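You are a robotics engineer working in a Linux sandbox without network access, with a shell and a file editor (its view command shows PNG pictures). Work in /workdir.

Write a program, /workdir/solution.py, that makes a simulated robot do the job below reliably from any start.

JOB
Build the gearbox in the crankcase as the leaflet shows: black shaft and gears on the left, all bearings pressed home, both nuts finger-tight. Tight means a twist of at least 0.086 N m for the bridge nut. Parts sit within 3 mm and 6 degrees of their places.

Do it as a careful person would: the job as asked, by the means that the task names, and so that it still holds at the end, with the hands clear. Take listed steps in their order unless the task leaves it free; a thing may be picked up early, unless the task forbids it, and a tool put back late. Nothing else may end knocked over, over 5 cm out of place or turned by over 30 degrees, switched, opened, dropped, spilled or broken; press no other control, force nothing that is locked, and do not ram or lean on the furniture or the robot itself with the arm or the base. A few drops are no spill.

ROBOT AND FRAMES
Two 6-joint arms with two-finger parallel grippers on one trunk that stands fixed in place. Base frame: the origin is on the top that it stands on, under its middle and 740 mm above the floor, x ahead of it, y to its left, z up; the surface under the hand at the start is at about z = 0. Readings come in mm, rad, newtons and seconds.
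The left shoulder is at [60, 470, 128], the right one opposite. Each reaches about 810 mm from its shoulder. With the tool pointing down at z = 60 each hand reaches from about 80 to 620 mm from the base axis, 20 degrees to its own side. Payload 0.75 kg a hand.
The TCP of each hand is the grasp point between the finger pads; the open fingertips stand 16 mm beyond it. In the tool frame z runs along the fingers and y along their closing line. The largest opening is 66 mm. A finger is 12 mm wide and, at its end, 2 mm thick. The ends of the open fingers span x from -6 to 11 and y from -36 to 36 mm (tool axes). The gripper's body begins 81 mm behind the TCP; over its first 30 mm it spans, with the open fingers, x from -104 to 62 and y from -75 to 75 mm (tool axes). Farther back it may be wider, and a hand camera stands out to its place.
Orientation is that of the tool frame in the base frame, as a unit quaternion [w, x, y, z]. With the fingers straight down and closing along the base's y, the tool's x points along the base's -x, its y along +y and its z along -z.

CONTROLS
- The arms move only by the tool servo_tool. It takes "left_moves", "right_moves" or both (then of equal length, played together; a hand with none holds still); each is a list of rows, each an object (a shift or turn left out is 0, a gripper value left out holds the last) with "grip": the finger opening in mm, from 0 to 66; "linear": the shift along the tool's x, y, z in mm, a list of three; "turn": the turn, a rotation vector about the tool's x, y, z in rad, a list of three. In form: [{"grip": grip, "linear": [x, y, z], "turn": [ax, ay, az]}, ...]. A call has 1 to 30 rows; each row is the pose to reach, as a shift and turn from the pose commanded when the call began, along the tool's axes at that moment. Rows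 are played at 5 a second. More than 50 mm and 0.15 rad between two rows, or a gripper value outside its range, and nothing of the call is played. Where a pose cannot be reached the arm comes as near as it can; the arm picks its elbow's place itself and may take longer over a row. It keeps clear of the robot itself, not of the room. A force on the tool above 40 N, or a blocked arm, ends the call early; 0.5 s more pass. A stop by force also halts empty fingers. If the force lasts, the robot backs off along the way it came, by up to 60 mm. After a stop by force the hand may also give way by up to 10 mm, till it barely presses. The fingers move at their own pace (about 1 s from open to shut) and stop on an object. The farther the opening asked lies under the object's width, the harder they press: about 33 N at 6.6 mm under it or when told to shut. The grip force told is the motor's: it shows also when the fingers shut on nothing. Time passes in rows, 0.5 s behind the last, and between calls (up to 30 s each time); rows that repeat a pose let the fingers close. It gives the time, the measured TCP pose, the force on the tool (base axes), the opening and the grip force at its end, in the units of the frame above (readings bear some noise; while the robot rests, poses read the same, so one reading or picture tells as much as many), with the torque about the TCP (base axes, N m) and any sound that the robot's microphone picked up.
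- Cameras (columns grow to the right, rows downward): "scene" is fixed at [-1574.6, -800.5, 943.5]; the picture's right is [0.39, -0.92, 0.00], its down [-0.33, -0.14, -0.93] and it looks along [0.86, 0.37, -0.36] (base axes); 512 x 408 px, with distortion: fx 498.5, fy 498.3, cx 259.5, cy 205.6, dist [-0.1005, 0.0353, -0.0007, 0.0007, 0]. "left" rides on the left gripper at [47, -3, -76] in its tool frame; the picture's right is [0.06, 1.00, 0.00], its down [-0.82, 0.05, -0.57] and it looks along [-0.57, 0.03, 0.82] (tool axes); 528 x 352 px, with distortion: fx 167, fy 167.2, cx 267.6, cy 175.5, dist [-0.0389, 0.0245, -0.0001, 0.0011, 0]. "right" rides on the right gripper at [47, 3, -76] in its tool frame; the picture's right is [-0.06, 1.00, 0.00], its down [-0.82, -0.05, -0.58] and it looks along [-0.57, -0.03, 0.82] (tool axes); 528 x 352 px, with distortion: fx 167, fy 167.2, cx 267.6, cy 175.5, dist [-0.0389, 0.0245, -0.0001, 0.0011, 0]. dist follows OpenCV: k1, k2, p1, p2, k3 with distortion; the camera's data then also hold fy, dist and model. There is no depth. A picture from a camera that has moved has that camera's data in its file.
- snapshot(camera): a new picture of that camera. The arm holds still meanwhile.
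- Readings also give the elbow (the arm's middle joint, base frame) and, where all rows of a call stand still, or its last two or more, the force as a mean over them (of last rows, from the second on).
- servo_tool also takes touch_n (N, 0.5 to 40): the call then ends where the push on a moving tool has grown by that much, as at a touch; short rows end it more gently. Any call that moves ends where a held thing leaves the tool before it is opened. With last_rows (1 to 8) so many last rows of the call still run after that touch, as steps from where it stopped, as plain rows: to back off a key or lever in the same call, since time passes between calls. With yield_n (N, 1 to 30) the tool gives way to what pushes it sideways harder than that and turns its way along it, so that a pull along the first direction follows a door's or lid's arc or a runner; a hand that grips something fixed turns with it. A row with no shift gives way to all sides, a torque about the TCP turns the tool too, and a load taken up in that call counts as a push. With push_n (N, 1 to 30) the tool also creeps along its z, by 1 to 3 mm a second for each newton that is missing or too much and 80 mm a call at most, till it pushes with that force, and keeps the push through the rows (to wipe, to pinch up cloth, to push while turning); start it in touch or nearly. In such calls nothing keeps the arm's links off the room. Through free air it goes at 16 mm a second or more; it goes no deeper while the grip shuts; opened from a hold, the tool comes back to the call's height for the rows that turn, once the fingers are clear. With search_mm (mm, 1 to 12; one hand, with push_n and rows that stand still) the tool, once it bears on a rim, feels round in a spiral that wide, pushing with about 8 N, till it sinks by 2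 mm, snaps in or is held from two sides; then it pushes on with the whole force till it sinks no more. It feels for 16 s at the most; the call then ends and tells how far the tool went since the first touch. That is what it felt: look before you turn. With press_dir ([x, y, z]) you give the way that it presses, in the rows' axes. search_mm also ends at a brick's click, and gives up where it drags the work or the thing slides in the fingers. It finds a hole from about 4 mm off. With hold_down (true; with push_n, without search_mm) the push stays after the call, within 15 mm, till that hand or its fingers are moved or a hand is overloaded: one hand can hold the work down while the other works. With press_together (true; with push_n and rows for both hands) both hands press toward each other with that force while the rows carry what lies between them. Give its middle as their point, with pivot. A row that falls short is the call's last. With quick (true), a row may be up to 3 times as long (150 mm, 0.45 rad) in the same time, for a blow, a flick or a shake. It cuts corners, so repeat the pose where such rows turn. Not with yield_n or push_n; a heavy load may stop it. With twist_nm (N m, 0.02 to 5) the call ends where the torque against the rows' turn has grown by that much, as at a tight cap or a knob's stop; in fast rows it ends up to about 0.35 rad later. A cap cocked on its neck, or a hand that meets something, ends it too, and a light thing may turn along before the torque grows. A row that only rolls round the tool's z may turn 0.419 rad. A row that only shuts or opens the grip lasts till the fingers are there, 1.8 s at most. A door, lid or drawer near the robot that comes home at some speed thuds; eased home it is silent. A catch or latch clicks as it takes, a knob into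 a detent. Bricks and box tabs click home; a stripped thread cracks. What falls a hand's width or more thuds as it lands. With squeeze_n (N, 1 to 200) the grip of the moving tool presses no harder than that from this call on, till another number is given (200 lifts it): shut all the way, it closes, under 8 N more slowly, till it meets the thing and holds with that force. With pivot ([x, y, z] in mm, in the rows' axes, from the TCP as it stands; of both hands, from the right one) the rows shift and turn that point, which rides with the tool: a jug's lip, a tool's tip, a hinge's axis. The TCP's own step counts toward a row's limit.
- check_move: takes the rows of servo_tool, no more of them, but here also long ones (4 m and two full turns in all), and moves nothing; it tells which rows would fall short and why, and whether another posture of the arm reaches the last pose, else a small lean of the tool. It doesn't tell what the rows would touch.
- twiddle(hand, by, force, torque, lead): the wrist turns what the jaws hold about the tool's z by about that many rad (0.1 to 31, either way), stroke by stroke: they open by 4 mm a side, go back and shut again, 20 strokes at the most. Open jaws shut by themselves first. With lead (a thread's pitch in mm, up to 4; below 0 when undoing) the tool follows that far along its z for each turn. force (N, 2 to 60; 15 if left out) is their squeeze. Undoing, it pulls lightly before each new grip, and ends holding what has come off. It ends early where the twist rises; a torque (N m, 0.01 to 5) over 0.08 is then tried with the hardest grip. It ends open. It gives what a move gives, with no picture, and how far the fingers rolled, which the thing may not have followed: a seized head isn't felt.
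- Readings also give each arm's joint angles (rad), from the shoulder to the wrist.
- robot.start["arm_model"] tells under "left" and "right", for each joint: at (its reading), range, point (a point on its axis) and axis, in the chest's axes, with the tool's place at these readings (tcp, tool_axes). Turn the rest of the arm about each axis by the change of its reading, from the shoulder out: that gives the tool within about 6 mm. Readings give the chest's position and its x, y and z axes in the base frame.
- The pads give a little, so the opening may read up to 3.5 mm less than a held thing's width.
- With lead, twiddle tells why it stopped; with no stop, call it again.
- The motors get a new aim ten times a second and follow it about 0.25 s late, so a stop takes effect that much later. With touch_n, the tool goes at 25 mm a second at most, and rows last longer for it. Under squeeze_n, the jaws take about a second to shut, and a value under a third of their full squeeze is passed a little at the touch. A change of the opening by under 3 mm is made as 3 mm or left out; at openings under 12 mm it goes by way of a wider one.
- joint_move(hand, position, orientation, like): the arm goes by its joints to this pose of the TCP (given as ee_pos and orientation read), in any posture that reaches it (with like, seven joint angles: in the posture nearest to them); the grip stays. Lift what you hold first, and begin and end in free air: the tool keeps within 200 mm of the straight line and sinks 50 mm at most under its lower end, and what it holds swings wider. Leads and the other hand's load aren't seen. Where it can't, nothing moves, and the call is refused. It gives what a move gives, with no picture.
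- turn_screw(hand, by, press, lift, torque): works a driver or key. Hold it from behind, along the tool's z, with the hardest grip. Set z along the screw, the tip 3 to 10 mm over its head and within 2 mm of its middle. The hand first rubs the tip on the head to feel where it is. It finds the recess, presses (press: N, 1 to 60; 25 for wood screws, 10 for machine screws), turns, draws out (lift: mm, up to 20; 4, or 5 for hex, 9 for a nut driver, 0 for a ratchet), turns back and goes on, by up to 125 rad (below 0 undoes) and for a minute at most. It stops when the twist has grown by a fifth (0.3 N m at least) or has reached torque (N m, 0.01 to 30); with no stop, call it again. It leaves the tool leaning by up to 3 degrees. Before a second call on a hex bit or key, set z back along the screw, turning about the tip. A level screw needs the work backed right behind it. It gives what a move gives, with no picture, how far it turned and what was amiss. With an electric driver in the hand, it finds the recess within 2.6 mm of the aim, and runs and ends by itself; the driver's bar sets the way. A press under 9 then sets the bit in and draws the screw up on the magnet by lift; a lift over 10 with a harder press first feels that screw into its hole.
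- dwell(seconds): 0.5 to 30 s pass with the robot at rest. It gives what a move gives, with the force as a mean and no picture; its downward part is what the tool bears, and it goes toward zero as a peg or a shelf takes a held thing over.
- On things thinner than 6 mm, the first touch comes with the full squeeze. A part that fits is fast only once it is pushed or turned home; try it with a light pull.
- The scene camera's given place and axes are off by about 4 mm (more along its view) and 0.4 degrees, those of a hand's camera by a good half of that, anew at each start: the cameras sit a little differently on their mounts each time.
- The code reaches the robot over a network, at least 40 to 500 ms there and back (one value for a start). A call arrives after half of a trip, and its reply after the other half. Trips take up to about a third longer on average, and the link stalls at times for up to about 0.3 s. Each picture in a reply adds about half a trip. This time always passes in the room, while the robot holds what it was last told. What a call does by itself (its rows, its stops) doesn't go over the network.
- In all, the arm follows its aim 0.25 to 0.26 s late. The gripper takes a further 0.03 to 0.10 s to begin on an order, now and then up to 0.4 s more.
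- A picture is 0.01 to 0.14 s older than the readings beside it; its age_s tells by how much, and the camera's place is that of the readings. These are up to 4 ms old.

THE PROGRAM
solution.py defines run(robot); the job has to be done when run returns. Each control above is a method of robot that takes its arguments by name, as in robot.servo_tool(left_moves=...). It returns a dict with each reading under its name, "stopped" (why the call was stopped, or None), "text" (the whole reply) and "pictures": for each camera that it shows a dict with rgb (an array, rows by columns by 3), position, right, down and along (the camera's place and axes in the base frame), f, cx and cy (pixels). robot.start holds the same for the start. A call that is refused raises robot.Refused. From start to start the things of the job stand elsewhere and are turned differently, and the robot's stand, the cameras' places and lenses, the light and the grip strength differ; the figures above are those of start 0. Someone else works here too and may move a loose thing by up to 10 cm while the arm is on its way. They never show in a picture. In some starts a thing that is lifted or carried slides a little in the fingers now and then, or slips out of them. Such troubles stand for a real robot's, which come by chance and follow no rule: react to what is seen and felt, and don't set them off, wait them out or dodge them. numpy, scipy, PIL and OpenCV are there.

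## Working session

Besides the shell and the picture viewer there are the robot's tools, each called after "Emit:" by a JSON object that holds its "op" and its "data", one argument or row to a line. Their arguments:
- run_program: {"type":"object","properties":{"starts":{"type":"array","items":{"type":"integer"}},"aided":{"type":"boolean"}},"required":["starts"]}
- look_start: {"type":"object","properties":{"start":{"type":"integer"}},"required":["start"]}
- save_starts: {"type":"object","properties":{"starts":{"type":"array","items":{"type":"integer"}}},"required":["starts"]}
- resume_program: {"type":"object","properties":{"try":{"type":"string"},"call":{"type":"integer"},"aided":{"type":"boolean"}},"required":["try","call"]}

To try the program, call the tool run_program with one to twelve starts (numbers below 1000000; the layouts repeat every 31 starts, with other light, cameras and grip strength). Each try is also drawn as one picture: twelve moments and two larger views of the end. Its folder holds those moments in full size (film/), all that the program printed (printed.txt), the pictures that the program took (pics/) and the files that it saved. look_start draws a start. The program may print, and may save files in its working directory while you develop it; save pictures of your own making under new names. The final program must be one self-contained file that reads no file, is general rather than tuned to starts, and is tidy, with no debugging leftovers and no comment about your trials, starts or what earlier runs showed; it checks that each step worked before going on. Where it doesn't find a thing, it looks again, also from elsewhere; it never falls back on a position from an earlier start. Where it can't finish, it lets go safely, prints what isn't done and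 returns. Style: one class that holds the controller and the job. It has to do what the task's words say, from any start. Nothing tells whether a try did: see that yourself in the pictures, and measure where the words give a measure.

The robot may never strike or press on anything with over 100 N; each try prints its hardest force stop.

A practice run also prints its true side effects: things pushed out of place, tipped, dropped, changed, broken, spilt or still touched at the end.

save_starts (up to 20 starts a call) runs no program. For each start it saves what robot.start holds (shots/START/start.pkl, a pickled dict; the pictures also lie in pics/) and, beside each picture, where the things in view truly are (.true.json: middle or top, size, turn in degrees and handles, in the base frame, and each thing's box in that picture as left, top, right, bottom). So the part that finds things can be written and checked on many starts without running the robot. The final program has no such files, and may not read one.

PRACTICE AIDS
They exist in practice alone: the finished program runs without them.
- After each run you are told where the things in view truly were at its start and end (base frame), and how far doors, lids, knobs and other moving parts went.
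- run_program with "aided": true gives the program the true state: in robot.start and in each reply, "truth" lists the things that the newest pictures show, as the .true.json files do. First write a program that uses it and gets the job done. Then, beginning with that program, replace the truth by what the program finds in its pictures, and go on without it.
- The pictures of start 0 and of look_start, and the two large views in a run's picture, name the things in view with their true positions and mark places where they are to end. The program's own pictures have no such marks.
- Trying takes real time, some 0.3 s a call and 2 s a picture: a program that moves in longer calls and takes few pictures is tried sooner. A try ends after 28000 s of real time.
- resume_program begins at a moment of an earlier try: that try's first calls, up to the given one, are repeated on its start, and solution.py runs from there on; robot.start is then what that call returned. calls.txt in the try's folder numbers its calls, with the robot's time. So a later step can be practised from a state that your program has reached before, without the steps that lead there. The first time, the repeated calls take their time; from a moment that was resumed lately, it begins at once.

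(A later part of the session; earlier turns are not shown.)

Emit:
{"op": "run_program", "data": {
  "starts": [124,127,129,132,133,135,137,139,140,141,143],
  "aided": true
}}

```text
start 124: the program ran to its end; ended at 642 s after 301 calls; force stops 0; side effects: none; picture: runs/060_start124/film.png
truly, at the start (base frame, mm): main shaft middle [478.0, 319.0, 11.0], turned -140.0 degrees; output shaft middle [383.0, 286.0, 56.0], turned -110.0 degrees; white ringed silver gear middle [237.0, -201.0, 6.0], turned -66.0 degrees; red ringed black gear middle [101.0, 276.0, 6.0], turned -24.0 degrees; red ringed silver gear middle [332.0, -123.0, 6.0], turned 61.0 degrees; yellow ringed black gear middle [173.0, 338.0, 6.0], turned -66.0 degrees; yellow ringed silver gear middle [109.0, -86.0, 6.0], turned 36.0 degrees; blue ringed black gear middle [180.0, 157.0, 6.0], turned -98.0 degrees; blue ringed silver gear middle [131.0, -212.0, 6.0], turned 152.0 degrees; brass spacer middle [114.0, 170.0, 4.0], turned 153.0 degrees; brass spacer middle [445.0, 445.0, 4.0], turned 50.0 degrees; bearing bridge middle [453.0, -185.0, 5.0], turned -56.0 degrees; front sprocket middle [220.0, -433.0, 6.0], turned -29.0 degrees; large bearing middle [315.0, 194.0, 5.0], turned -180.0 degrees; large bearing middle [302.0, 271.0, 5.0], turned -106.0 degrees; small bearing middle [243.0, 305.0, 4.0], turned 94.0 degrees
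truly, at the end (base frame, mm): main shaft middle [276.0, 71.0, 73.0], turned 20.0 degrees; output shaft middle [276.0, 30.0, 80.0], turned 87.0 degrees; white ringed silver gear middle [237.0, -201.0, 6.0], turned -66.0 degrees; red ringed black gear middle [101.0, 276.0, 6.0], turned -24.0 degrees; red ringed silver gear middle [332.0, -123.0, 6.0], turned 61.0 degrees; yellow ringed black gear middle [173.0, 338.0, 6.0], turned -66.0 degrees; yellow ringed silver gear middle [109.0, -86.0, 6.0], turned 36.0 degrees; blue ringed black gear middle [180.0, 157.0, 6.0], turned -98.0 degrees; blue ringed silver gear middle [131.0, -212.0, 6.0], turned 152.0 degrees; brass spacer middle [114.0, 170.0, 4.0], turned 153.0 degrees; bearing bridge middle [453.0, -185.0, 5.0], turned -56.0 degrees; front sprocket middle [220.0, -433.0, 6.0], turned -29.0 degrees; large bearing middle [276.0, 71.0, 35.0], turned 46.0 degrees; large bearing middle [276.0, 29.0, 35.0], turned -31.0 degrees; small bearing middle [243.0, 305.0, 4.0], turned 94.0 degrees; bridge nut middle [332.0, -279.0, 5.0], turned -106.0 degrees
Trouble: the output shaft slipped in the fingers.
Trouble: the main shaft slipped in the fingers.
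Traceback (most recent call last):
  File "/workdir/dev.py", line 71, in go
    try: job.run()
         ~~~~~~~^^
  File "/workdir/gearbox.py", line 2120, in run
    while steps and self.attempt(self.fit, steps[0]):
                    ~~~~~~~~~~~~^^^^^^^^^^^^^^^^^^^^
  File "/workdir/inj2.py", line 28, in attempt
    if action.__name__=='fit' and a[0].name==s.stop_after: raise SystemExit('stop')
                                                           ^^^^^^^^^^^^^^^^^^^^^^^^
SystemExit: stop

start 127: the program ran to its end; ended at 1205 s after 490 calls; force stops 0; side effects: none; picture: runs/060_start127/film.png
truly, at the start (base frame, mm): main shaft middle [464.0, 393.0, 42.0], turned -98.0 degrees; output shaft middle [403.0, 274.0, 56.0], turned -94.0 degrees; white ringed silver gear middle [224.0, -123.0, 6.0], turned -91.0 degrees; red ringed black gear middle [196.0, 369.0, 6.0], turned 77.0 degrees; red ringed silver gear middle [282.0, -13.0, 6.0], turned -23.0 degrees; yellow ringed black gear middle [267.0, 516.0, 6.0], turned -18.0 degrees; blue ringed black gear middle [223.0, 300.0, 6.0], turned -108.0 degrees; blue ringed silver gear middle [209.0, -231.0, 6.0], turned -103.0 degrees; brass spacer middle [182.0, 427.0, 4.0], turned 9.0 degrees; brass spacer middle [472.0, 437.0, 4.0], turned 19.0 degrees; bearing bridge middle [425.0, -109.0, 5.0], turned -93.0 degrees; front sprocket middle [335.0, -106.0, 6.0], turned 88.0 degrees; large bearing middle [298.0, 299.0, 5.0], turned 152.0 degrees; large bearing middle [322.0, 425.0, 5.0], turned 115.0 degrees; small bearing middle [380.0, 419.0, 4.0], turned -9.0 degrees; bridge nut middle [292.0, -174.0, 5.0], turned 29.0 degrees
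truly, at the end (base frame, mm): main shaft middle [276.0, 171.0, 73.0], turned 3.0 degrees; output shaft middle [276.0, 130.0, 80.0], turned -81.0 degrees; white ringed silver gear middle [224.0, -123.0, 6.0], turned -91.0 degrees; red ringed silver gear middle [282.0, -13.0, 6.0], turned -23.0 degrees; blue ringed black gear middle [223.0, 300.0, 6.0], turned -108.0 degrees; blue ringed silver gear middle [209.0, -231.0, 6.0], turned -103.0 degrees; bearing bridge middle [425.0, -109.0, 5.0], turned -93.0 degrees; front sprocket middle [335.0, -106.0, 6.0], turned 88.0 degrees; large bearing middle [276.0, 171.0, 35.0], turned -178.0 degrees; large bearing middle [276.0, 129.0, 35.0], turned 70.0 degrees; bridge nut middle [292.0, -174.0, 5.0], turned 29.0 degrees; bridge nut middle [413.0, -260.0, 5.0], turned -122.0 degrees; shaft board middle [405.0, 309.0, 8.0], turned -94.0 degrees; leaflet middle [589.0, 140.0, 133.0], turned -97.0 degrees; box of nitrile gloves middle [656.0, -380.0, 33.0], turned -95.0 degrees
Trouble: the output shaft slipped in the fingers.
Trouble: the output shaft does not go in.
Trouble: the main shaft slipped in the fingers.
Traceback (most recent call last):
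  File "/workdir/dev.py", line 71, in go
    try: job.run()
         ~~~~~~~^^
  File "/workdir/gearbox.py", line 2120, in run
    while steps and self.attempt(self.fit, steps[0]):
                    ~~~~~~~~~~~~^^^^^^^^^^^^^^^^^^^^
  File "/workdir/inj2.py", line 28, in attempt
    if action.__name__=='fit' and a[0].name==s.stop_after: raise SystemExit('stop')
                                                           ^^^^^^^^^^^^^^^^^^^^^^^^
SystemExit: stop

start 129: the program ran to its end; ended at 1709 s after 498 calls; force stops 0; side effects: none; picture: runs/060_start129/film.png
truly, at the start (base frame, mm): main shaft middle [384.0, 158.0, 42.0], turned 69.0 degrees; output shaft middle [456.0, 80.0, 56.0], turned -87.0 degrees; white ringed silver gear middle [205.0, -308.0, 6.0], turned 95.0 degrees; red ringed silver gear middle [396.0, -57.0, 6.0], turned -143.0 degrees; yellow ringed silver gear middle [176.0, -193.0, 6.0], turned 164.0 degrees; blue ringed black gear middle [104.0, 91.0, 6.0], turned -149.0 degrees; blue ringed silver gear middle [41.0, -175.0, 6.0], turned -56.0 degrees; brass spacer middle [243.0, 497.0, 4.0], turned 29.0 degrees; brass spacer middle [399.0, 212.0, 4.0], turned 97.0 degrees; bearing bridge middle [441.0, -299.0, 5.0], turned 91.0 degrees; front sprocket middle [323.0, -447.0, 6.0], turned -155.0 degrees; large bearing middle [209.0, 146.0, 5.0], turned -86.0 degrees; large bearing middle [271.0, 192.0, 5.0], turned -66.0 degrees; small bearing middle [397.0, 285.0, 4.0], turned -125.0 degrees; bridge nut middle [315.0, -253.0, 5.0], turned 15.0 degrees; small bearing middle [510.0, 359.0, 4.0], turned -137.0 degrees
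truly, at the end (base frame, mm): main shaft middle [384.0, 158.0, 42.0], turned 69.0 degrees; output shaft middle [456.0, 80.0, 56.0], turned -87.0 degrees; white ringed silver gear middle [205.0, -308.0, 6.0], turned 95.0 degrees; red ringed silver gear middle [396.0, -57.0, 6.0], turned -143.0 degrees; yellow ringed silver gear middle [176.0, -193.0, 6.0], turned 164.0 degrees; blue ringed black gear middle [104.0, 91.0, 6.0], turned -149.0 degrees; blue ringed silver gear middle [41.0, -175.0, 6.0], turned -56.0 degrees; brass spacer middle [399.0, 212.0, 4.0], turned 97.0 degrees; bearing bridge middle [441.0, -299.0, 5.0], turned 91.0 degrees; front sprocket middle [323.0, -447.0, 6.0], turned -155.0 degrees; large bearing middle [276.0, 21.0, 35.0], turned -55.0 degrees; large bearing middle [276.0, -21.0, 35.0], turned -67.0 degrees; small bearing middle [397.0, 285.0, 4.0], turned -125.0 degrees; bridge nut middle [315.0, -253.0, 5.0], turned 15.0 degrees; small bearing middle [510.0, 359.0, 4.0], turned -137.0 degrees; bridge nut middle [285.0, -318.0, 5.0], turned -40.0 degrees
Trouble: the fingers could not get round the output shaft.
Trouble: the output shaft is not where it was.
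Trouble: the output shaft was not found.
Trouble: the output shaft is not where it was.
py", line 1191, in shift
    return self.play(arm, [*via, start + lead, angles + load + lead], **options)
           ~~~~~~~~~^^^^^^^^^^^^^^^^^^^^^^^^^^^^^^^^^^^^^^^^^^^^^^^^^^^^^^^^^^^^
  File "/workdir/gearbox.py", line 1162, in play
    stopped = self.call("servo_tool", **{arm.side + "_moves": rows}, **options)
  File "/workdir/inj2.py", line 16, in call
    return Dev.call(s,control,**k)
           ~~~~~~~~^^^^^^^^^^^^^^^
  File "/workdir/dev.py", line 16, in call
    if s.robot.t>s.cap: raise SystemExit('time cap')
                        ^^^^^^^^^^^^^^^^^^^^^^^^^^^^
SystemExit: time cap

start 132: the program ran to its end; ended at 1188 s after 414 calls; force stops 0; side effects: none; picture: runs/060_start132/film.png
truly, at the start (base frame, mm): main shaft middle [486.0, 348.0, 42.0], turned -43.0 degrees; output shaft middle [431.0, 199.0, 56.0], turned -110.0 degrees; white ringed silver gear middle [94.0, -212.0, 6.0], turned -42.0 degrees; red ringed black gear middle [265.0, 226.0, 6.0], turned 78.0 degrees; red ringed silver gear middle [417.0, -28.0, 6.0], turned -161.0 degrees; yellow ringed black gear middle [172.0, 369.0, 6.0], turned -170.0 degrees; yellow ringed silver gear middle [123.0, -87.0, 6.0], turned 25.0 degrees; blue ringed black gear middle [108.0, 106.0, 6.0], turned -157.0 degrees; blue ringed silver gear middle [226.0, -262.0, 6.0], turned -23.0 degrees; brass spacer middle [404.0, 519.0, 4.0], turned -50.0 degrees; brass spacer middle [362.0, 337.0, 4.0], turned 102.0 degrees; bearing bridge middle [506.0, -231.0, 5.0], turned 104.0 degrees; front sprocket middle [383.0, -166.0, 6.0], turned -86.0 degrees; large bearing middle [475.0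, 67.0, 5.0], turned 169.0 degrees; large bearing middle [281.0, 298.0, 5.0], turned 51.0 degrees; small bearing middle [358.0, 404.0, 4.0], turned 56.0 degrees
truly, at the end (base frame, mm): main shaft middle [276.0, 71.0, 73.0], turned -118.0 degrees; output shaft middle [276.0, 30.0, 80.0], turned -114.0 degrees; white ringed silver gear middle [94.0, -212.0, 6.0], turned -42.0 degrees; red ringed black gear middle [265.0, 226.0, 6.0], turned 78.0 degrees; red ringed silver gear middle [417.0, -28.0, 6.0], turned -161.0 degrees; yellow ringed black gear middle [172.0, 369.0, 6.0], turned -170.0 degrees; yellow ringed silver gear middle [123.0, -87.0, 6.0], turned 25.0 degrees; blue ringed black gear middle [108.0, 106.0, 6.0], turned -157.0 degrees; blue ringed silver gear middle [226.0, -262.0, 6.0], turned -23.0 degrees; bearing bridge middle [506.0, -231.0, 5.0], turned 104.0 degrees; front sprocket middle [383.0, -166.0, 6.0], turned -86.0 degrees; large bearing middle [276.0, 71.0, 35.0], turned -72.0 degrees; large bearing middle [276.0, 29.0, 35.0], turned 112.0 degrees; bridge nut middle [326.0, -248.0, 5.0], turned 79.0 degrees; bridge nut middle [405.0, -277.0, 5.0], turned -167.0 degrees; shaft board middle [445.0, 232.0, 8.0], turned -110.0 degrees
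Trouble: the output shaft slipped in the fingers.
Trouble: the main shaft slipped in the fingers.
Trouble: the fingers could not get round the main shaft.
Trouble: the main shaft could not be picked up.
Traceback (most recent call last):
  File "/workdir/dev.py", line 71, in go
    try: job.run()
         ~~~~~~~^^
  File "/workdir/gearbox.py", line 2120, in run
    while steps and self.attempt(self.fit, steps[0]):
                    ~~~~~~~~~~~~^^^^^^^^^^^^^^^^^^^^
  File "/workdir/inj2.py", line 28, in attempt
    if action.__name__=='fit' and a[0].name==s.stop_after: raise SystemExit('stop')
                                                           ^^^^^^^^^^^^^^^^^^^^^^^^
SystemExit: stop

start 133: the program ran to its end; ended at 829 s after 346 calls; force stops 0; side effects: none; picture: runs/060_start133/film.png
truly, at the start (base frame, mm): main shaft middle [458.0, 228.0, 42.0], turned 139.0 degrees; output shaft middle [400.0, 192.0, 56.0], turned -85.0 degrees; white ringed silver gear middle [172.0, -199.0, 6.0], turned 105.0 degrees; red ringed black gear middle [185.0, 271.0, 6.0], turned 82.0 degrees; red ringed silver gear middle [270.0, -266.0, 6.0], turned 116.0 degrees; yellow ringed black gear middle [46.0, 223.0, 6.0], turned -19.0 degrees; yellow ringed silver gear middle [293.0, -140.0, 6.0], turned -106.0 degrees; blue ringed black gear middle [148.0, 170.0, 6.0], turned 159.0 degrees; blue ringed silver gear middle [125.0, -281.0, 6.0], turned -164.0 degrees; brass spacer middle [518.0, 261.0, 4.0], turned -61.0 degrees; brass spacer middle [248.0, 341.0, 4.0], turned -30.0 degrees; bearing bridge middle [415.0, -422.0, 5.0], turned -174.0 degrees; front sprocket middle [192.0, -450.0, 6.0], turned 143.0 degrees; large bearing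 middle [286.0, 144.0, 5.0], turned -138.0 degrees; large bearing middle [324.0, 242.0, 5.0], turned -77.0 degrees; small bearing middle [321.0, 309.0, 4.0], turned 5.0 degrees
truly, at the end (base frame, mm): main shaft middle [276.0, 21.0, 73.0], turned -137.0 degrees; output shaft middle [276.0, -21.0, 80.0], turned -45.0 degrees; white ringed silver gear middle [172.0, -199.0, 6.0], turned 105.0 degrees; red ringed black gear middle [185.0, 271.0, 6.0], turned 82.0 degrees; red ringed silver gear middle [270.0, -266.0, 6.0], turned 116.0 degrees; yellow ringed black gear middle [46.0, 223.0, 6.0], turned -19.0 degrees; yellow ringed silver gear middle [293.0, -140.0, 6.0], turned -106.0 degrees; blue ringed black gear middle [148.0, 170.0, 6.0], turned 159.0 degrees; blue ringed silver gear middle [125.0, -281.0, 6.0], turned -164.0 degrees; brass spacer middle [518.0, 261.0, 4.0], turned -61.0 degrees; bearing bridge middle [415.0, -422.0, 5.0], turned -174.0 degrees; front sprocket middle [192.0, -450.0, 6.0], turned 143.0 degrees; large bearing middle [276.0, 21.0, 35.0], turned -124.0 degrees; large bearing middle [276.0, -21.0, 35.0], turned -122.0 degrees; bridge nut middle [209.0, -340.0, 5.0], turned -3.0 degrees; shaft board middle [396.0, 229.0, 8.0], turned -86.0 degrees
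Trouble: the output shaft slipped in the fingers.
Trouble: the main shaft slipped in the fingers.
Traceback (most recent call last):
  File "/workdir/dev.py", line 71, in go
    try: job.run()
         ~~~~~~~^^
  File "/workdir/gearbox.py", line 2120, in run
    while steps and self.attempt(self.fit, steps[0]):
                    ~~~~~~~~~~~~^^^^^^^^^^^^^^^^^^^^
  File "/workdir/inj2.py", line 28, in attempt
    if action.__name__=='fit' and a[0].name==s.stop_after: raise SystemExit('stop')
                                                           ^^^^^^^^^^^^^^^^^^^^^^^^
SystemExit: stop

start 135: the program ran to its end; ended at 1702 s after 615 calls; force stops 0; side effects: none; picture: runs/060_start135/film.png
truly, at the start (base frame, mm): main shaft middle [397.0, 170.0, 49.0], turned -91.0 degrees; output shaft middle [396.0, 100.0, 56.0], turned -91.0 degrees; white ringed silver gear middle [260.0, -326.0, 6.0], turned -97.0 degrees; red ringed black gear middle [230.0, 123.0, 6.0], turned -58.0 degrees; red ringed silver gear middle [299.0, -228.0, 6.0], turned -114.0 degrees; yellow ringed black gear middle [207.0, 362.0, 6.0], turned -123.0 degrees; yellow ringed silver gear middle [151.0, -63.0, 6.0], turned 55.0 degrees; blue ringed black gear middle [137.0, 127.0, 6.0], turned 14.0 degrees; blue ringed silver gear middle [60.0, -338.0, 6.0], turned -115.0 degrees; brass spacer middle [200.0, 297.0, 4.0], turned 169.0 degrees; brass spacer middle [415.0, 248.0, 4.0], turned 76.0 degrees; bearing bridge middle [508.0, -420.0, 5.0], turned -83.0 degrees; front sprocket middle [302.0, -508.0, 6.0], turned 168.0 degrees; large bearing middle [320.0, 94.0, 5.0], turned -36.0 degrees; large bearing middle [240.0, 216.0, 5.0], turned 176.0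 degrees; small bearing middle [324.0, 200.0, 4.0], turned 175.0 degrees
truly, at the end (base frame, mm): main shaft middle [397.0, 171.0, 49.0], turned -91.0 degrees; output shaft middle [336.0, 83.0, 9.0], turned -107.0 degrees; white ringed silver gear middle [260.0, -326.0, 6.0], turned -97.0 degrees; red ringed black gear middle [230.0, 123.0, 6.0], turned -58.0 degrees; red ringed silver gear middle [299.0, -228.0, 6.0], turned -114.0 degrees; yellow ringed black gear middle [207.0, 362.0, 6.0], turned -123.0 degrees; yellow ringed silver gear middle [151.0, -63.0, 6.0], turned 55.0 degrees; blue ringed black gear middle [137.0, 127.0, 6.0], turned 14.0 degrees; blue ringed silver gear middle [60.0, -338.0, 6.0], turned -115.0 degrees; brass spacer middle [200.0, 297.0, 4.0], turned 169.0 degrees; brass spacer middle [415.0, 248.0, 4.0], turned 76.0 degrees; bearing bridge middle [508.0, -420.0, 5.0], turned -83.0 degrees; front sprocket middle [302.0, -508.0, 6.0], turned 168.0 degrees; large bearing middle [276.0, -29.0, 35.0], turned -36.0 degrees; large bearing middle [276.0, -71.0, 35.0], turned 9.0 degrees; small bearing middle [324.0, 200.0, 4.0], turned 175.0 degrees
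Trouble: the large bearing has stuck on its way in.
Trouble: the output shaft slipped in the fingers.
Trouble: the fingers could not get round the output shaft.
Trouble: the fingers could not get round the output shaft.
Trouble: the fingers could not get round the output shaft.
py", line 1191, in shift
    return self.play(arm, [*via, start + lead, angles + load + lead], **options)
           ~~~~~~~~~^^^^^^^^^^^^^^^^^^^^^^^^^^^^^^^^^^^^^^^^^^^^^^^^^^^^^^^^^^^^
  File "/workdir/gearbox.py", line 1162, in play
    stopped = self.call("servo_tool", **{arm.side + "_moves": rows}, **options)
  File "/workdir/inj2.py", line 16, in call
    return Dev.call(s,control,**k)
           ~~~~~~~~^^^^^^^^^^^^^^^
  File "/workdir/dev.py", line 16, in call
    if s.robot.t>s.cap: raise SystemExit('time cap')
                        ^^^^^^^^^^^^^^^^^^^^^^^^^^^^
SystemExit: time cap

start 137: the program ran to its end; ended at 1702 s after 591 calls; force stops 0; side effects: none; picture: runs/060_start137/film.png
truly, at the start (base frame, mm): main shaft middle [405.0, 359.0, 49.0], turned -97.0 degrees; output shaft middle [397.0, 289.0, 56.0], turned -97.0 degrees; white ringed silver gear middle [335.0, -57.0, 6.0], turned 5.0 degrees; red ringed black gear middle [183.0, 379.0, 6.0], turned -172.0 degrees; red ringed silver gear middle [383.0, 94.0, 6.0], turned 61.0 degrees; yellow ringed black gear middle [116.0, 595.0, 6.0], turned -78.0 degrees; yellow ringed silver gear middle [229.0, -23.0, 6.0], turned 80.0 degrees; blue ringed black gear middle [132.0, 224.0, 6.0], turned 32.0 degrees; blue ringed silver gear middle [249.0, -106.0, 6.0], turned -177.0 degrees; brass spacer middle [397.0, 623.0, 4.0], turned 1.0 degrees; brass spacer middle [274.0, 297.0, 4.0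], turned -107.0 degrees; bearing bridge middle [557.0, -152.0, 5.0], turned -22.0 degrees; front sprocket middle [131.0, 45.0, 6.0], turned 87.0 degrees; large bearing middle [330.0, 294.0, 5.0], turned -114.0 degrees; large bearing middle [339.0, 411.0, 5.0], turned 175.0 degrees; small bearing middle [418.0, 452.0, 4.0], turned -92.0 degrees
truly, at the end (base frame, mm): main shaft middle [409.0, 325.0, 21.0], turned -9.0 degrees; output shaft middle [276.0, 129.0, 80.0], turned -72.0 degrees; white ringed silver gear middle [335.0, -57.0, 6.0], turned 5.0 degrees; red ringed black gear middle [183.0, 379.0, 6.0], turned -172.0 degrees; red ringed silver gear middle [383.0, 94.0, 6.0], turned 61.0 degrees; yellow ringed black gear middle [116.0, 595.0, 6.0], turned -78.0 degrees; yellow ringed silver gear middle [229.0, -23.0, 6.0], turned 80.0 degrees; blue ringed black gear middle [132.0, 224.0, 6.0], turned 32.0 degrees; blue ringed silver gear middle [249.0, -106.0, 6.0], turned -177.0 degrees; brass spacer middle [397.0, 623.0, 4.0], turned 1.0 degrees; bearing bridge middle [557.0, -152.0, 5.0], turned -22.0 degrees; front sprocket middle [131.0, 45.0, 6.0], turned 87.0 degrees; large bearing middle [276.0, 171.0, 35.0], turned -128.0 degrees; large bearing middle [276.0, 129.0, 35.0], turned 145.0 degrees; small bearing middle [418.0, 452.0, 4.0], turned -92.0 degrees; bridge nut middle [402.0, -242.0, 5.0], turned -26.0 degrees
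Trouble: the output shaft slipped in the fingers.
Trouble: the output shaft is not where it was.
Trouble: the main shaft slipped in the fingers.
py", line 1191, in shift
    return self.play(arm, [*via, start + lead, angles + load + lead], **options)
           ~~~~~~~~~^^^^^^^^^^^^^^^^^^^^^^^^^^^^^^^^^^^^^^^^^^^^^^^^^^^^^^^^^^^^
  File "/workdir/gearbox.py", line 1162, in play
    stopped = self.call("servo_tool", **{arm.side + "_moves": rows}, **options)
  File "/workdir/inj2.py", line 16, in call
    return Dev.call(s,control,**k)
           ~~~~~~~~^^^^^^^^^^^^^^^
  File "/workdir/dev.py", line 16, in call
    if s.robot.t>s.cap: raise SystemExit('time cap')
                        ^^^^^^^^^^^^^^^^^^^^^^^^^^^^
SystemExit: time cap

start 139: the program ran to its end; ended at 1704 s after 504 calls; force stops 0; side effects: none; picture: runs/060_start139/film.png
truly, at the start (base frame, mm): main shaft middle [407.0, 408.0, 11.0], turned -155.0 degrees; output shaft middle [378.0, 238.0, 56.0], turned -84.0 degrees; white ringed silver gear middle [43.0, -104.0, 6.0], turned -114.0 degrees; red ringed black gear middle [166.0, 351.0, 6.0], turned -63.0 degrees; red ringed silver gear middle [264.0, -76.0, 6.0], turned -144.0 degrees; yellow ringed black gear middle [265.0, 470.0, 6.0], turned 80.0 degrees; yellow ringed silver gear middle [171.0, -73.0, 6.0], turned -47.0 degrees; blue ringed black gear middle [54.0, 222.0, 6.0], turned 52.0 degrees; blue ringed silver gear middle [19.0, -191.0, 6.0], turned -132.0 degrees; brass spacer middle [198.0, 538.0, 4.0], turned 110.0 degrees; brass spacer middle [462.0, 339.0, 4.0], turned -121.0 degrees; bearing bridge middle [313.0, -420.0, 5.0], turned -130.0 degrees; front sprocket middle [359.0, -133.0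, 6.0], turned -64.0 degrees; large bearing middle [229.0, 280.0, 5.0], turned -141.0 degrees; large bearing middle [164.0, 263.0, 5.0], turned -119.0 degrees; small bearing middle [191.0, 444.0, 4.0], turned 122.0 degrees
truly, at the end (base frame, mm): main shaft middle [420.0, 423.0, 11.0], turned -77.0 degrees; output shaft middle [372.0, 310.0, 25.0], turned -5.0 degrees; white ringed silver gear middle [43.0, -104.0, 6.0], turned -114.0 degrees; red ringed black gear middle [166.0, 351.0, 6.0], turned -63.0 degrees; red ringed silver gear middle [264.0, -76.0, 6.0], turned -144.0 degrees; yellow ringed black gear middle [265.0, 470.0, 6.0], turned 80.0 degrees; yellow ringed silver gear middle [171.0, -73.0, 6.0], turned -47.0 degrees; blue ringed black gear middle [54.0, 222.0, 6.0], turned 52.0 degrees; blue ringed silver gear middle [19.0, -191.0, 6.0], turned -132.0 degrees; brass spacer middle [462.0, 339.0, 4.0], turned -121.0 degrees; bearing bridge middle [313.0, -420.0, 5.0], turned -130.0 degrees; front sprocket middle [359.0, -133.0, 6.0], turned -64.0 degrees; large bearing middle [226.0, 79.0, 35.0], turned -127.0 degrees; large bearing middle [226.0, 121.0, 35.0], turned -62.0 degrees; small bearing middle [191.0, 444.0, 4.0], turned 122.0 degrees; bridge nut middle [211.0, -286.0, 5.0], turned -130.0 degrees
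Trouble: the large bearing is not where it was.
Trouble: the output shaft slipped in the fingers.
Trouble: the fingers could not get round the output shaft.
Trouble: the fingers could not get round the output shaft.
py", line 1191, in shift
    return self.play(arm, [*via, start + lead, angles + load + lead], **options)
           ~~~~~~~~~^^^^^^^^^^^^^^^^^^^^^^^^^^^^^^^^^^^^^^^^^^^^^^^^^^^^^^^^^^^^
  File "/workdir/gearbox.py", line 1162, in play
    stopped = self.call("servo_tool", **{arm.side + "_moves": rows}, **options)
  File "/workdir/inj2.py", line 16, in call
    return Dev.call(s,control,**k)
           ~~~~~~~~^^^^^^^^^^^^^^^
  File "/workdir/dev.py", line 16, in call
    if s.robot.t>s.cap: raise SystemExit('time cap')
                        ^^^^^^^^^^^^^^^^^^^^^^^^^^^^
SystemExit: time cap

start 140: the program ran to its end; ended at 1700 s after 549 calls; force stops 0; side effects: none; picture: runs/060_start140/film.png
truly, at the start (base frame, mm): main shaft middle [403.0, 176.0, 42.0], turned -81.0 degrees; output shaft middle [467.0, 31.0, 56.0], turned -57.0 degrees; white ringed silver gear middle [25.0, -289.0, 6.0], turned 174.0 degrees; red ringed black gear middle [148.0, 150.0, 6.0], turned 39.0 degrees; red ringed silver gear middle [337.0, -253.0, 6.0], turned 100.0 degrees; yellow ringed black gear middle [150.0, 318.0, 6.0], turned 49.0 degrees; yellow ringed silver gear middle [153.0, -191.0, 6.0], turned 94.0 degrees; blue ringed black gear middle [86.0, 28.0, 6.0], turned 79.0 degrees; blue ringed silver gear middle [175.0, -331.0, 6.0], turned -20.0 degrees; brass spacer middle [393.0, 277.0, 4.0], turned -162.0 degrees; brass spacer middle [186.0, 246.0, 4.0], turned -12.0 degrees; bearing bridge middle [544.0, -338.0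, 5.0], turned 148.0 degrees; front sprocket middle [406.0, -170.0, 6.0], turned 84.0 degrees; large bearing middle [164.0, 69.0, 5.0], turned -142.0 degrees; large bearing middle [345.0, 202.0, 5.0], turned -149.0 degrees; small bearing middle [228.0, 140.0, 4.0], turned 37.0 degrees
truly, at the end (base frame, mm): main shaft middle [403.0, 176.0, 42.0], turned -81.0 degrees; output shaft middle [494.0, -35.0, 9.0], turned 12.0 degrees; white ringed silver gear middle [25.0, -289.0, 6.0], turned 174.0 degrees; red ringed black gear middle [148.0, 150.0, 6.0], turned 39.0 degrees; red ringed silver gear middle [337.0, -253.0, 6.0], turned 100.0 degrees; yellow ringed black gear middle [150.0, 318.0, 6.0], turned 49.0 degrees; yellow ringed silver gear middle [153.0, -191.0, 6.0], turned 94.0 degrees; blue ringed black gear middle [86.0, 28.0, 6.0], turned 79.0 degrees; blue ringed silver gear middle [175.0, -331.0, 6.0], turned -20.0 degrees; brass spacer middle [393.0, 277.0, 4.0], turned -162.0 degrees; brass spacer middle [186.0, 246.0, 4.0], turned -12.0 degrees; bearing bridge middle [544.0, -338.0, 5.0], turned 148.0 degrees; front sprocket middle [406.0, -170.0, 6.0], turned 84.0 degrees; large bearing middle [276.0, -71.0, 35.0], turned 96.0 degrees; large bearing middle [276.0, -29.0, 35.0], turned 109.0 degrees; small bearing middle [228.0, 140.0, 4.0], turned 37.0 degrees
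Trouble: the large bearing does not go in.
Trouble: the large bearing has stuck on its way in.
Trouble: the output shaft slipped in the fingers.
Trouble: the fingers could not get round the output shaft.
Trouble: the fingers could not get round the output shaft.
py", line 1191, in shift
    return self.play(arm, [*via, start + lead, angles + load + lead], **options)
           ~~~~~~~~~^^^^^^^^^^^^^^^^^^^^^^^^^^^^^^^^^^^^^^^^^^^^^^^^^^^^^^^^^^^^
  File "/workdir/gearbox.py", line 1162, in play
    stopped = self.call("servo_tool", **{arm.side + "_moves": rows}, **options)
  File "/workdir/inj2.py", line 16, in call
    return Dev.call(s,control,**k)
           ~~~~~~~~^^^^^^^^^^^^^^^
  File "/workdir/dev.py", line 16, in call
    if s.robot.t>s.cap: raise SystemExit('time cap')
                        ^^^^^^^^^^^^^^^^^^^^^^^^^^^^
SystemExit: time cap

start 141: the program ran to its end; ended at 891 s after 361 calls; force stops 0; side effects: none; picture: runs/060_start141/film.png
truly, at the start (base frame, mm): main shaft middle [248.0, 165.0, 42.0], turned -170.0 degrees; output shaft middle [406.0, 132.0, 56.0], turned -90.0 degrees; white ringed silver gear middle [271.0, -376.0, 6.0], turned -88.0 degrees; red ringed black gear middle [91.0, 199.0, 6.0], turned -143.0 degrees; red ringed silver gear middle [398.0, -102.0, 6.0], turned -162.0 degrees; yellow ringed black gear middle [92.0, 306.0, 6.0], turned 57.0 degrees; yellow ringed silver gear middle [247.0, -291.0, 6.0], turned -165.0 degrees; blue ringed black gear middle [122.0, -32.0, 6.0], turned 33.0 degrees; blue ringed silver gear middle [54.0, -309.0, 6.0], turned 6.0 degrees; brass spacer middle [391.0, 325.0, 4.0], turned -160.0 degrees; brass spacer middle [514.0, 78.0, 4.0], turned -91.0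 degrees; bearing bridge middle [410.0, -303.0, 5.0], turned -98.0 degrees; front sprocket middle [360.0, -508.0, 6.0], turned -9.0 degrees; large bearing middle [321.0, 108.0, 5.0], turned -128.0 degrees; small bearing middle [218.0, 275.0, 4.0], turned -61.0 degrees; bridge nut middle [231.0, -221.0, 5.0], turned 21.0 degrees
truly, at the end (base frame, mm): main shaft middle [276.0, -29.0, 73.0], turned 121.0 degrees; output shaft middle [276.0, -71.0, 80.0], turned 3.0 degrees; white ringed silver gear middle [271.0, -376.0, 6.0], turned -88.0 degrees; red ringed black gear middle [91.0, 199.0, 6.0], turned -143.0 degrees; red ringed silver gear middle [398.0, -102.0, 6.0], turned -162.0 degrees; yellow ringed black gear middle [92.0, 306.0, 6.0], turned 57.0 degrees; yellow ringed silver gear middle [247.0, -291.0, 6.0], turned -165.0 degrees; blue ringed black gear middle [122.0, -32.0, 6.0], turned 33.0 degrees; blue ringed silver gear middle [54.0, -309.0, 6.0], turned 6.0 degrees; brass spacer middle [391.0, 325.0, 4.0], turned -160.0 degrees; brass spacer middle [514.0, 78.0, 4.0], turned -91.0 degrees; bearing bridge middle [410.0, -303.0, 5.0], turned -98.0 degrees; front sprocket middle [360.0, -508.0, 6.0], turned -9.0 degrees; large bearing middle [276.0, -29.0, 35.0], turned 143.0 degrees; large bearing middle [276.0, -71.0, 35.0], turned 156.0 degrees; small bearing middle [218.0, 275.0, 4.0], turned -61.0 degrees
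Trouble: the output shaft slipped in the fingers.
Trouble: the output shaft had to be laid down anew.
Trouble: the main shaft slipped in the fingers.
Traceback (most recent call last):
  File "/workdir/dev.py", line 71, in go
    try: job.run()
         ~~~~~~~^^
  File "/workdir/gearbox.py", line 2120, in run
    while steps and self.attempt(self.fit, steps[0]):
                    ~~~~~~~~~~~~^^^^^^^^^^^^^^^^^^^^
  File "/workdir/inj2.py", line 28, in attempt
    if action.__name__=='fit' and a[0].name==s.stop_after: raise SystemExit('stop')
                                                           ^^^^^^^^^^^^^^^^^^^^^^^^
SystemExit: stop

start 143: the program ran to its end; ended at 1709 s after 544 calls; force stops 0; side effects: none; picture: runs/060_start143/film.png
truly, at the start (base frame, mm): main shaft middle [556.0, 163.0, 42.0], turned -100.0 degrees; output shaft middle [391.0, 178.0, 56.0], turned -93.0 degrees; white ringed silver gear middle [260.0, -236.0, 6.0], turned -115.0 degrees; red ringed black gear middle [262.0, 172.0, 6.0], turned -38.0 degrees; red ringed silver gear middle [388.0, -136.0, 6.0], turned 180.0 degrees; yellow ringed black gear middle [97.0, 232.0, 6.0], turned 38.0 degrees; yellow ringed silver gear middle [122.0, -128.0, 6.0], turned 100.0 degrees; blue ringed black gear middle [182.0, 29.0, 6.0], turned -115.0 degrees; blue ringed silver gear middle [296.0, -331.0, 6.0], turned 1.0 degrees; brass spacer middle [143.0, 313.0, 4.0], turned 84.0 degrees; bearing bridge middle [475.0, -517.0, 5.0], turned 147.0 degrees; front sprocket middle [400.0, -274.0, 6.0], turned 104.0 degrees; large bearing middle [254.0, 112.0, 5.0], turned -169.0 degrees; large bearing middle [194.0, 123.0, 5.0], turned -140.0 degrees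; small bearing middle [334.0, 166.0, 4.0], turned -66.0 degrees; bridge nut middle [177.0, -404.0, 5.0], turned 133.0 degrees
truly, at the end (base frame, mm): main shaft middle [275.0, 165.0, 11.0], turned -123.0 degrees; output shaft middle [276.0, -71.0, 80.0], turned -64.0 degrees; white ringed silver gear middle [260.0, -236.0, 6.0], turned -115.0 degrees; red ringed black gear middle [241.0, 172.0, 6.0], turned 58.0 degrees; red ringed silver gear middle [388.0, -136.0, 6.0], turned 180.0 degrees; yellow ringed black gear middle [97.0, 232.0, 6.0], turned 38.0 degrees; yellow ringed silver gear middle [122.0, -128.0, 6.0], turned 100.0 degrees; blue ringed black gear middle [182.0, 29.0, 6.0], turned -115.0 degrees; blue ringed silver gear middle [296.0, -331.0, 6.0], turned 1.0 degrees; brass spacer middle [143.0, 313.0, 4.0], turned 84.0 degrees; bearing bridge middle [475.0, -517.0, 5.0], turned 147.0 degrees; front sprocket middle [400.0, -274.0, 6.0], turned 104.0 degrees; large bearing middle [276.0, -29.0, 35.0], turned -111.0 degrees; large bearing middle [276.0, -71.0, 35.0], turned 144.0 degrees; small bearing middle [338.0, 212.0, 4.0], turned -162.0 degrees; bridge nut middle [177.0, -404.0, 5.0], turned 133.0 degrees
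Trouble: the output shaft slipped in the fingers.
Trouble: the main shaft slipped in the fingers.
py", line 1191, in shift
    return self.play(arm, [*via, start + lead, angles + load + lead], **options)
           ~~~~~~~~~^^^^^^^^^^^^^^^^^^^^^^^^^^^^^^^^^^^^^^^^^^^^^^^^^^^^^^^^^^^^
  File "/workdir/gearbox.py", line 1162, in play
    stopped = self.call("servo_tool", **{arm.side + "_moves": rows}, **options)
  File "/workdir/inj2.py", line 16, in call
    return Dev.call(s,control,**k)
           ~~~~~~~~^^^^^^^^^^^^^^^
  File "/workdir/dev.py", line 16, in call
    if s.robot.t>s.cap: raise SystemExit('time cap')
                        ^^^^^^^^^^^^^^^^^^^^^^^^^^^^
SystemExit: time cap
```

```bash
cd /workdir; grep -v "look_at\|sink to\|STATE\|inspect" runs/060_start129/log.txt | cut -c1-260 | head -70
```

```text
89 t=225 EXPLORED cpu 79 case [276.9   1.    0. ] missing []
     blue black gear [104.2  91.1   6. ] tilt 0 yaw -0
     red silver gear [397.3 -54.9   6. ] tilt 0 yaw -0
     large bearing [270.7 192.6   5. ] tilt 0 yaw 0
     large bearing [208.2 146.8   5. ] tilt 0 yaw 0
     red black gear [136.8 223.7   6. ] tilt 0 yaw -0
     small bearing [396.5 286.3   4. ] tilt 0 yaw -0
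     small bearing [508.8 361.5   4. ] tilt 0 yaw -0
     yellow black gear [205.6 370.8   6. ] tilt 0 yaw 0
     yellow silver gear [ 178.4 -193.1    6. ] tilt 0 yaw 0
     white gear [ 208.4 -307.9    6. ] tilt 0 yaw -0
     blue silver gear [  43.3 -175.4    6. ] tilt 0 yaw 0
     board [454.9 116.8   8. ] tilt 0 yaw 94
     bridge [ 444.4 -297.6    5. ] tilt 0 yaw 92
     sprocket [ 326.9 -447.2    6. ] tilt 0 yaw 11
     main shaft [384.  159.6  41.5] tilt 0 yaw 0
     output shaft [456.5  81.9  56. ] tilt 0 yaw -0
     spacer [399.6 213.4   4. ] tilt 0 yaw 0
     spacer [239.9 500.4   4. ] tilt 0 yaw 0
     nut [ 288.  -317.7    5. ] tilt 0 yaw 0
     nut [ 317.6 -251.8    5. ] tilt 0 yaw 0
89 t=225 BEGIN clear_fallen output shaft -21
89 t=225 OK clear_fallen output shaft -21 cpu 0 
89 t=225 BEGIN clear_fallen main shaft 21
89 t=225 OK clear_fallen main shaft 21 cpu 0 
89 t=225 BEGIN fit large bearing -21
89 t=225 take left large bearing [270.7 192.6   5. ] tilt 0 yaw 0 grip yaw -0.79 lean 0.00
97 t=270   width 30.8
99 t=275   held [-0.4  0.3 -0.2] [-0.   0.1 -0. ] mid [  2.4 -20.3  60.9] [([209.0, 146.0, 5.0], 0, -86.0), ([278.0, -20.0, 61.0], 1, -66.0)]
106 t=282   held [-0.  0.  0.] [-0. -0. -0.] mid [  0.3 -20.6  38.9] [([209.0, 146.0, 5.0], 0, -86.0), ([276.0, -20.0, 39.0], 0, -67.0)]
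117 t=302   push right 35 snapped True
119 t=303 OK fit large bearing -21 cpu 3 [([209.0, 146.0, 5.0], 0, -86.0), ([276.0, -21.0, 35.0], 0, -67.0)]
119 t=303 BEGIN fit large bearing 21
119 t=303 take left large bearing [208.2 146.8   5. ] tilt 0 yaw 0 grip yaw -1.31 lean 0.00
127 t=319   width 30.6
129 t=323   held [-0.7  0.1 -0.4] [0.1 0.2 0. ] mid [ 0.8 20.4 62.6] [([277.0, 21.0, 63.0], 0, -56.0), ([276.0, -21.0, 35.0], 0, -67.0)]
136 t=330   held [-0.7 -0.   0.1] [-0.1  6.3  0. ] mid [ 0.4 20.  39.4] [([276.0, 20.0, 40.0], 6, -56.0), ([276.0, -21.0, 35.0], 0, -67.0)]
147 t=348   push left 35 snapped True
149 t=349 OK fit large bearing 21 cpu 2 [([276.0, 21.0, 35.0], 0, -55.0), ([276.0, -21.0, 35.0], 0, -67.0)]
149 t=349 BEGIN fit output shaft -21
154 t=362   strays 149 output shaft [456.5  81.9  56. ] 18 cpu 11 1.13  [456.5  81.6  56. ] tilt 1 yaw 168 ; 0.71  [453.9  90.7  58.8] tilt 141 yaw -77 ; 0.46  [462.5  82.9  50.6] tilt 137 yaw 145 TRUE [([456.0, 80.0, 56.0], 0, -87.0)]
154 t=362   drag output shaft [456.5  81.9  56. ] tilt 0 yaw -0
161 t=387 FAILURE the fingers could not get round the output shaft [([456.0, 80.0, 56.0], 0, -87.0)]
161 t=387 BEGIN fit output shaft -21
161 t=387   scan output shaft 1
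200 t=489   compare 168 [] TRUE [([456.0, 80.0, 56.0], 0, -87.0)]
204 t=496   strays 200 output shaft [456.5  81.9  45.4] 125 cpu 144 0.67  [520.6 -20.1  27.3] tilt 79 yaw 94 ; 0.64  [442.8  97.   58.2] tilt 144 yaw -97 ; 0.62  [535.7  82.3  41. ] tilt 44 yaw 124 TRUE [([456.0, 80.0, 56.0], 0, -87.0)]
207 t=534   strays 204 output shaft [520.6 -20.1  27.3] 18 cpu 1  TRUE [([456.0, 80.0, 56.0], 0, -87.0)]
214 t=550   strays 207 output shaft [442.8  97.   58.2] 18 cpu 16 1.03  [456.5  81.6  56.7] tilt 0 yaw -57 ; 0.71  [443.4  97.6  54.5] tilt 141 yaw -96 ; 0.51  [440.3 106.2  24.6] tilt 99 yaw 97 TRUE [([456.0, 80.0, 56.0], 0, -87.0)]
214 t=550 take left output shaft [456.5  81.6  56.7] tilt 0 yaw -57 grip yaw 0.00 lean 0.60
216 t=573 FAILURE the output shaft is not where it was [([456.0, 80.0, 56.0], 0, -87.0)]
216 t=573 BEGIN fit output shaft -21
216 t=573   scan output shaft 1
255 t=675   compare 223 [] TRUE [([456.0, 80.0, 56.0], 0, -87.0)]
259 t=682   strays 255 output shaft [456.5  81.6  45.4] 125 cpu 149 1.05  [392.9 -40.   43. ] tilt 137 yaw -45 ; 0.72  [532.   80.8  41.3] tilt 40 yaw 136 ; 0.63  [520.8 -20.6  27.3] tilt 80 yaw 94 TRUE [([456.0, 80.0, 56.0], 0, -87.0)]
270 t=742   strays 259 output shaft [392.9 -40.   43. ] 18 cpu 18 0.74  [405.3 -52.7  58.2] tilt 11 yaw 108 ; 0.67  [395.7 -43.3  64.9] tilt 173 yaw 122 ; 0.63  [399.5 -27.8  46.2] tilt 120 yaw -128 TRUE [([456.0, 80.0, 56.0], 0, -87.0)]
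275 t=772   strays 270 output shaft [532.   80.8  41.3] 18 cpu 12 0.65  [532.5  80.2  44.8] tilt 43 yaw 147 ; 0.52  [528.   77.2  42.7] tilt 149 yaw -61 ; 0.41  [516.2  84.2  22.3] tilt 97 yaw 2 TRUE [([456.0, 80.0, 56.0], 0, -87.0)]
278 t=791   strays 275 output shaft [520.8 -20.6  27.3] 18 cpu 1  TRUE [([456.0, 80.0, 56.0], 0, -87.0)]
292 t=828   strays 278 output shaft [321.9   1.3  45.4] 125 cpu 286 0.89  [377.5 -51.1  60.8] tilt 158 yaw -63 ; 0.89  [372.3 -29.2  90.5] tilt 167 yaw -3 ; 0.67  [356.4  82.9  89.2] tilt 27 yaw -112 TRUE [([456.0, 80.0, 56.0], 0, -87.0)]
304 t=892   strays 292 output shaft [377.5 -51.1  60.8] 18 cpu 19 0.73  [376.1 -51.7  59.2] tilt 155 yaw -56 ; 0.59  [369.5 -67.9  34.8] tilt 59 yaw -132 ; 0.57  [384.8 -59.6  60.1] tilt 9 yaw 100 TRUE [([456.0, 80.0, 56.0], 0, -87.0)]
314 t=936   strays 304 output shaft [372.3 -29.2  90.5] 18 cpu 19 0.75  [384.7 -47.2  63.1] tilt 171 yaw -128 ; 0.62  [389.8 -41.5  58.8] tilt 12 yaw 174 ; 0.59  [369.9 -32.7  92.9] tilt 166 yaw -0 TRUE [([456.0, 80.0, 56.0], 0, -87.0)]
326 t=985   strays 314 output shaft [356.4  82.9  89.2] 18 cpu 21 0.64  [354.7  84.5  88.3] tilt 26 yaw -118 ; 0.57  [355.4  89.7  89.9] tilt 161 yaw 104 ; 0.51  [364.8 100.4  53.4] tilt 94 yaw -176 TRUE [([456.0, 80.0, 56.0], 0, -87.0)]
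326 t=985   scan output shaft 27
442 t=1481   strays 442 output shaft [545.    0.   45.4] 125 cpu 0  TRUE [([456.0, 80.0, 56.0], 0, -87.0)]
457 t=1527   strays 442 output shaft [320.    0.   45.4] 125 cpu 284 0.85  [378.9 -52.7  58.5] tilt 157 yaw -60 ; 0.78  [380.8 -53.6  56.9] tilt 19 yaw 130 ; 0.73  [415.  114.5  59.4] tilt 158 yaw 17 TRUE [([456.0, 80.0, 56.0], 0, -87.0)]
469 t=1591   strays 457 output shaft [378.9 -52.7  58.5] 18 cpu 16 0.74  [391.8 -45.6  64.3] tilt 171 yaw 115 ; 0.62  [385.7 -59.7  59.8] tilt 9 yaw 112 ; 0.56  [370.7 -46.2  40.6] tilt 128 yaw -49 TRUE [([456.0, 80.0, 56.0], 0, -87.0)]
479 t=1631   strays 469 output shaft [380.8 -53.6  56.9] 18 cpu 17 0.73  [400.5 -62.7  54.5] tilt 11 yaw -168 ; 0.66  [392.2 -44.1  91.2] tilt 160 yaw 81 ; 0.59  [379.3 -36.4  79.5] tilt 43 yaw -64 TRUE [([456.0, 80.0, 56.0], 0, -87.0)]
488 t=1668   strays 479 output shaft [415.  114.5  59.4] 18 cpu 12 0.63  [413.2 114.1  58.7] tilt 161 yaw 26 ; 0.55  [428.5 121.2  94.6] tilt 23 yaw 33 ; 0.52  [434.8  99.6  55.8] tilt 46 yaw 105 TRUE [([456.0, 80.0, 56.0], 0, -87.0)]
488 t=1668 FAILURE the output shaft was not found [([456.0, 80.0, 56.0], 0, -87.0)]
488 t=1668 BEGIN fit output shaft -21
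```

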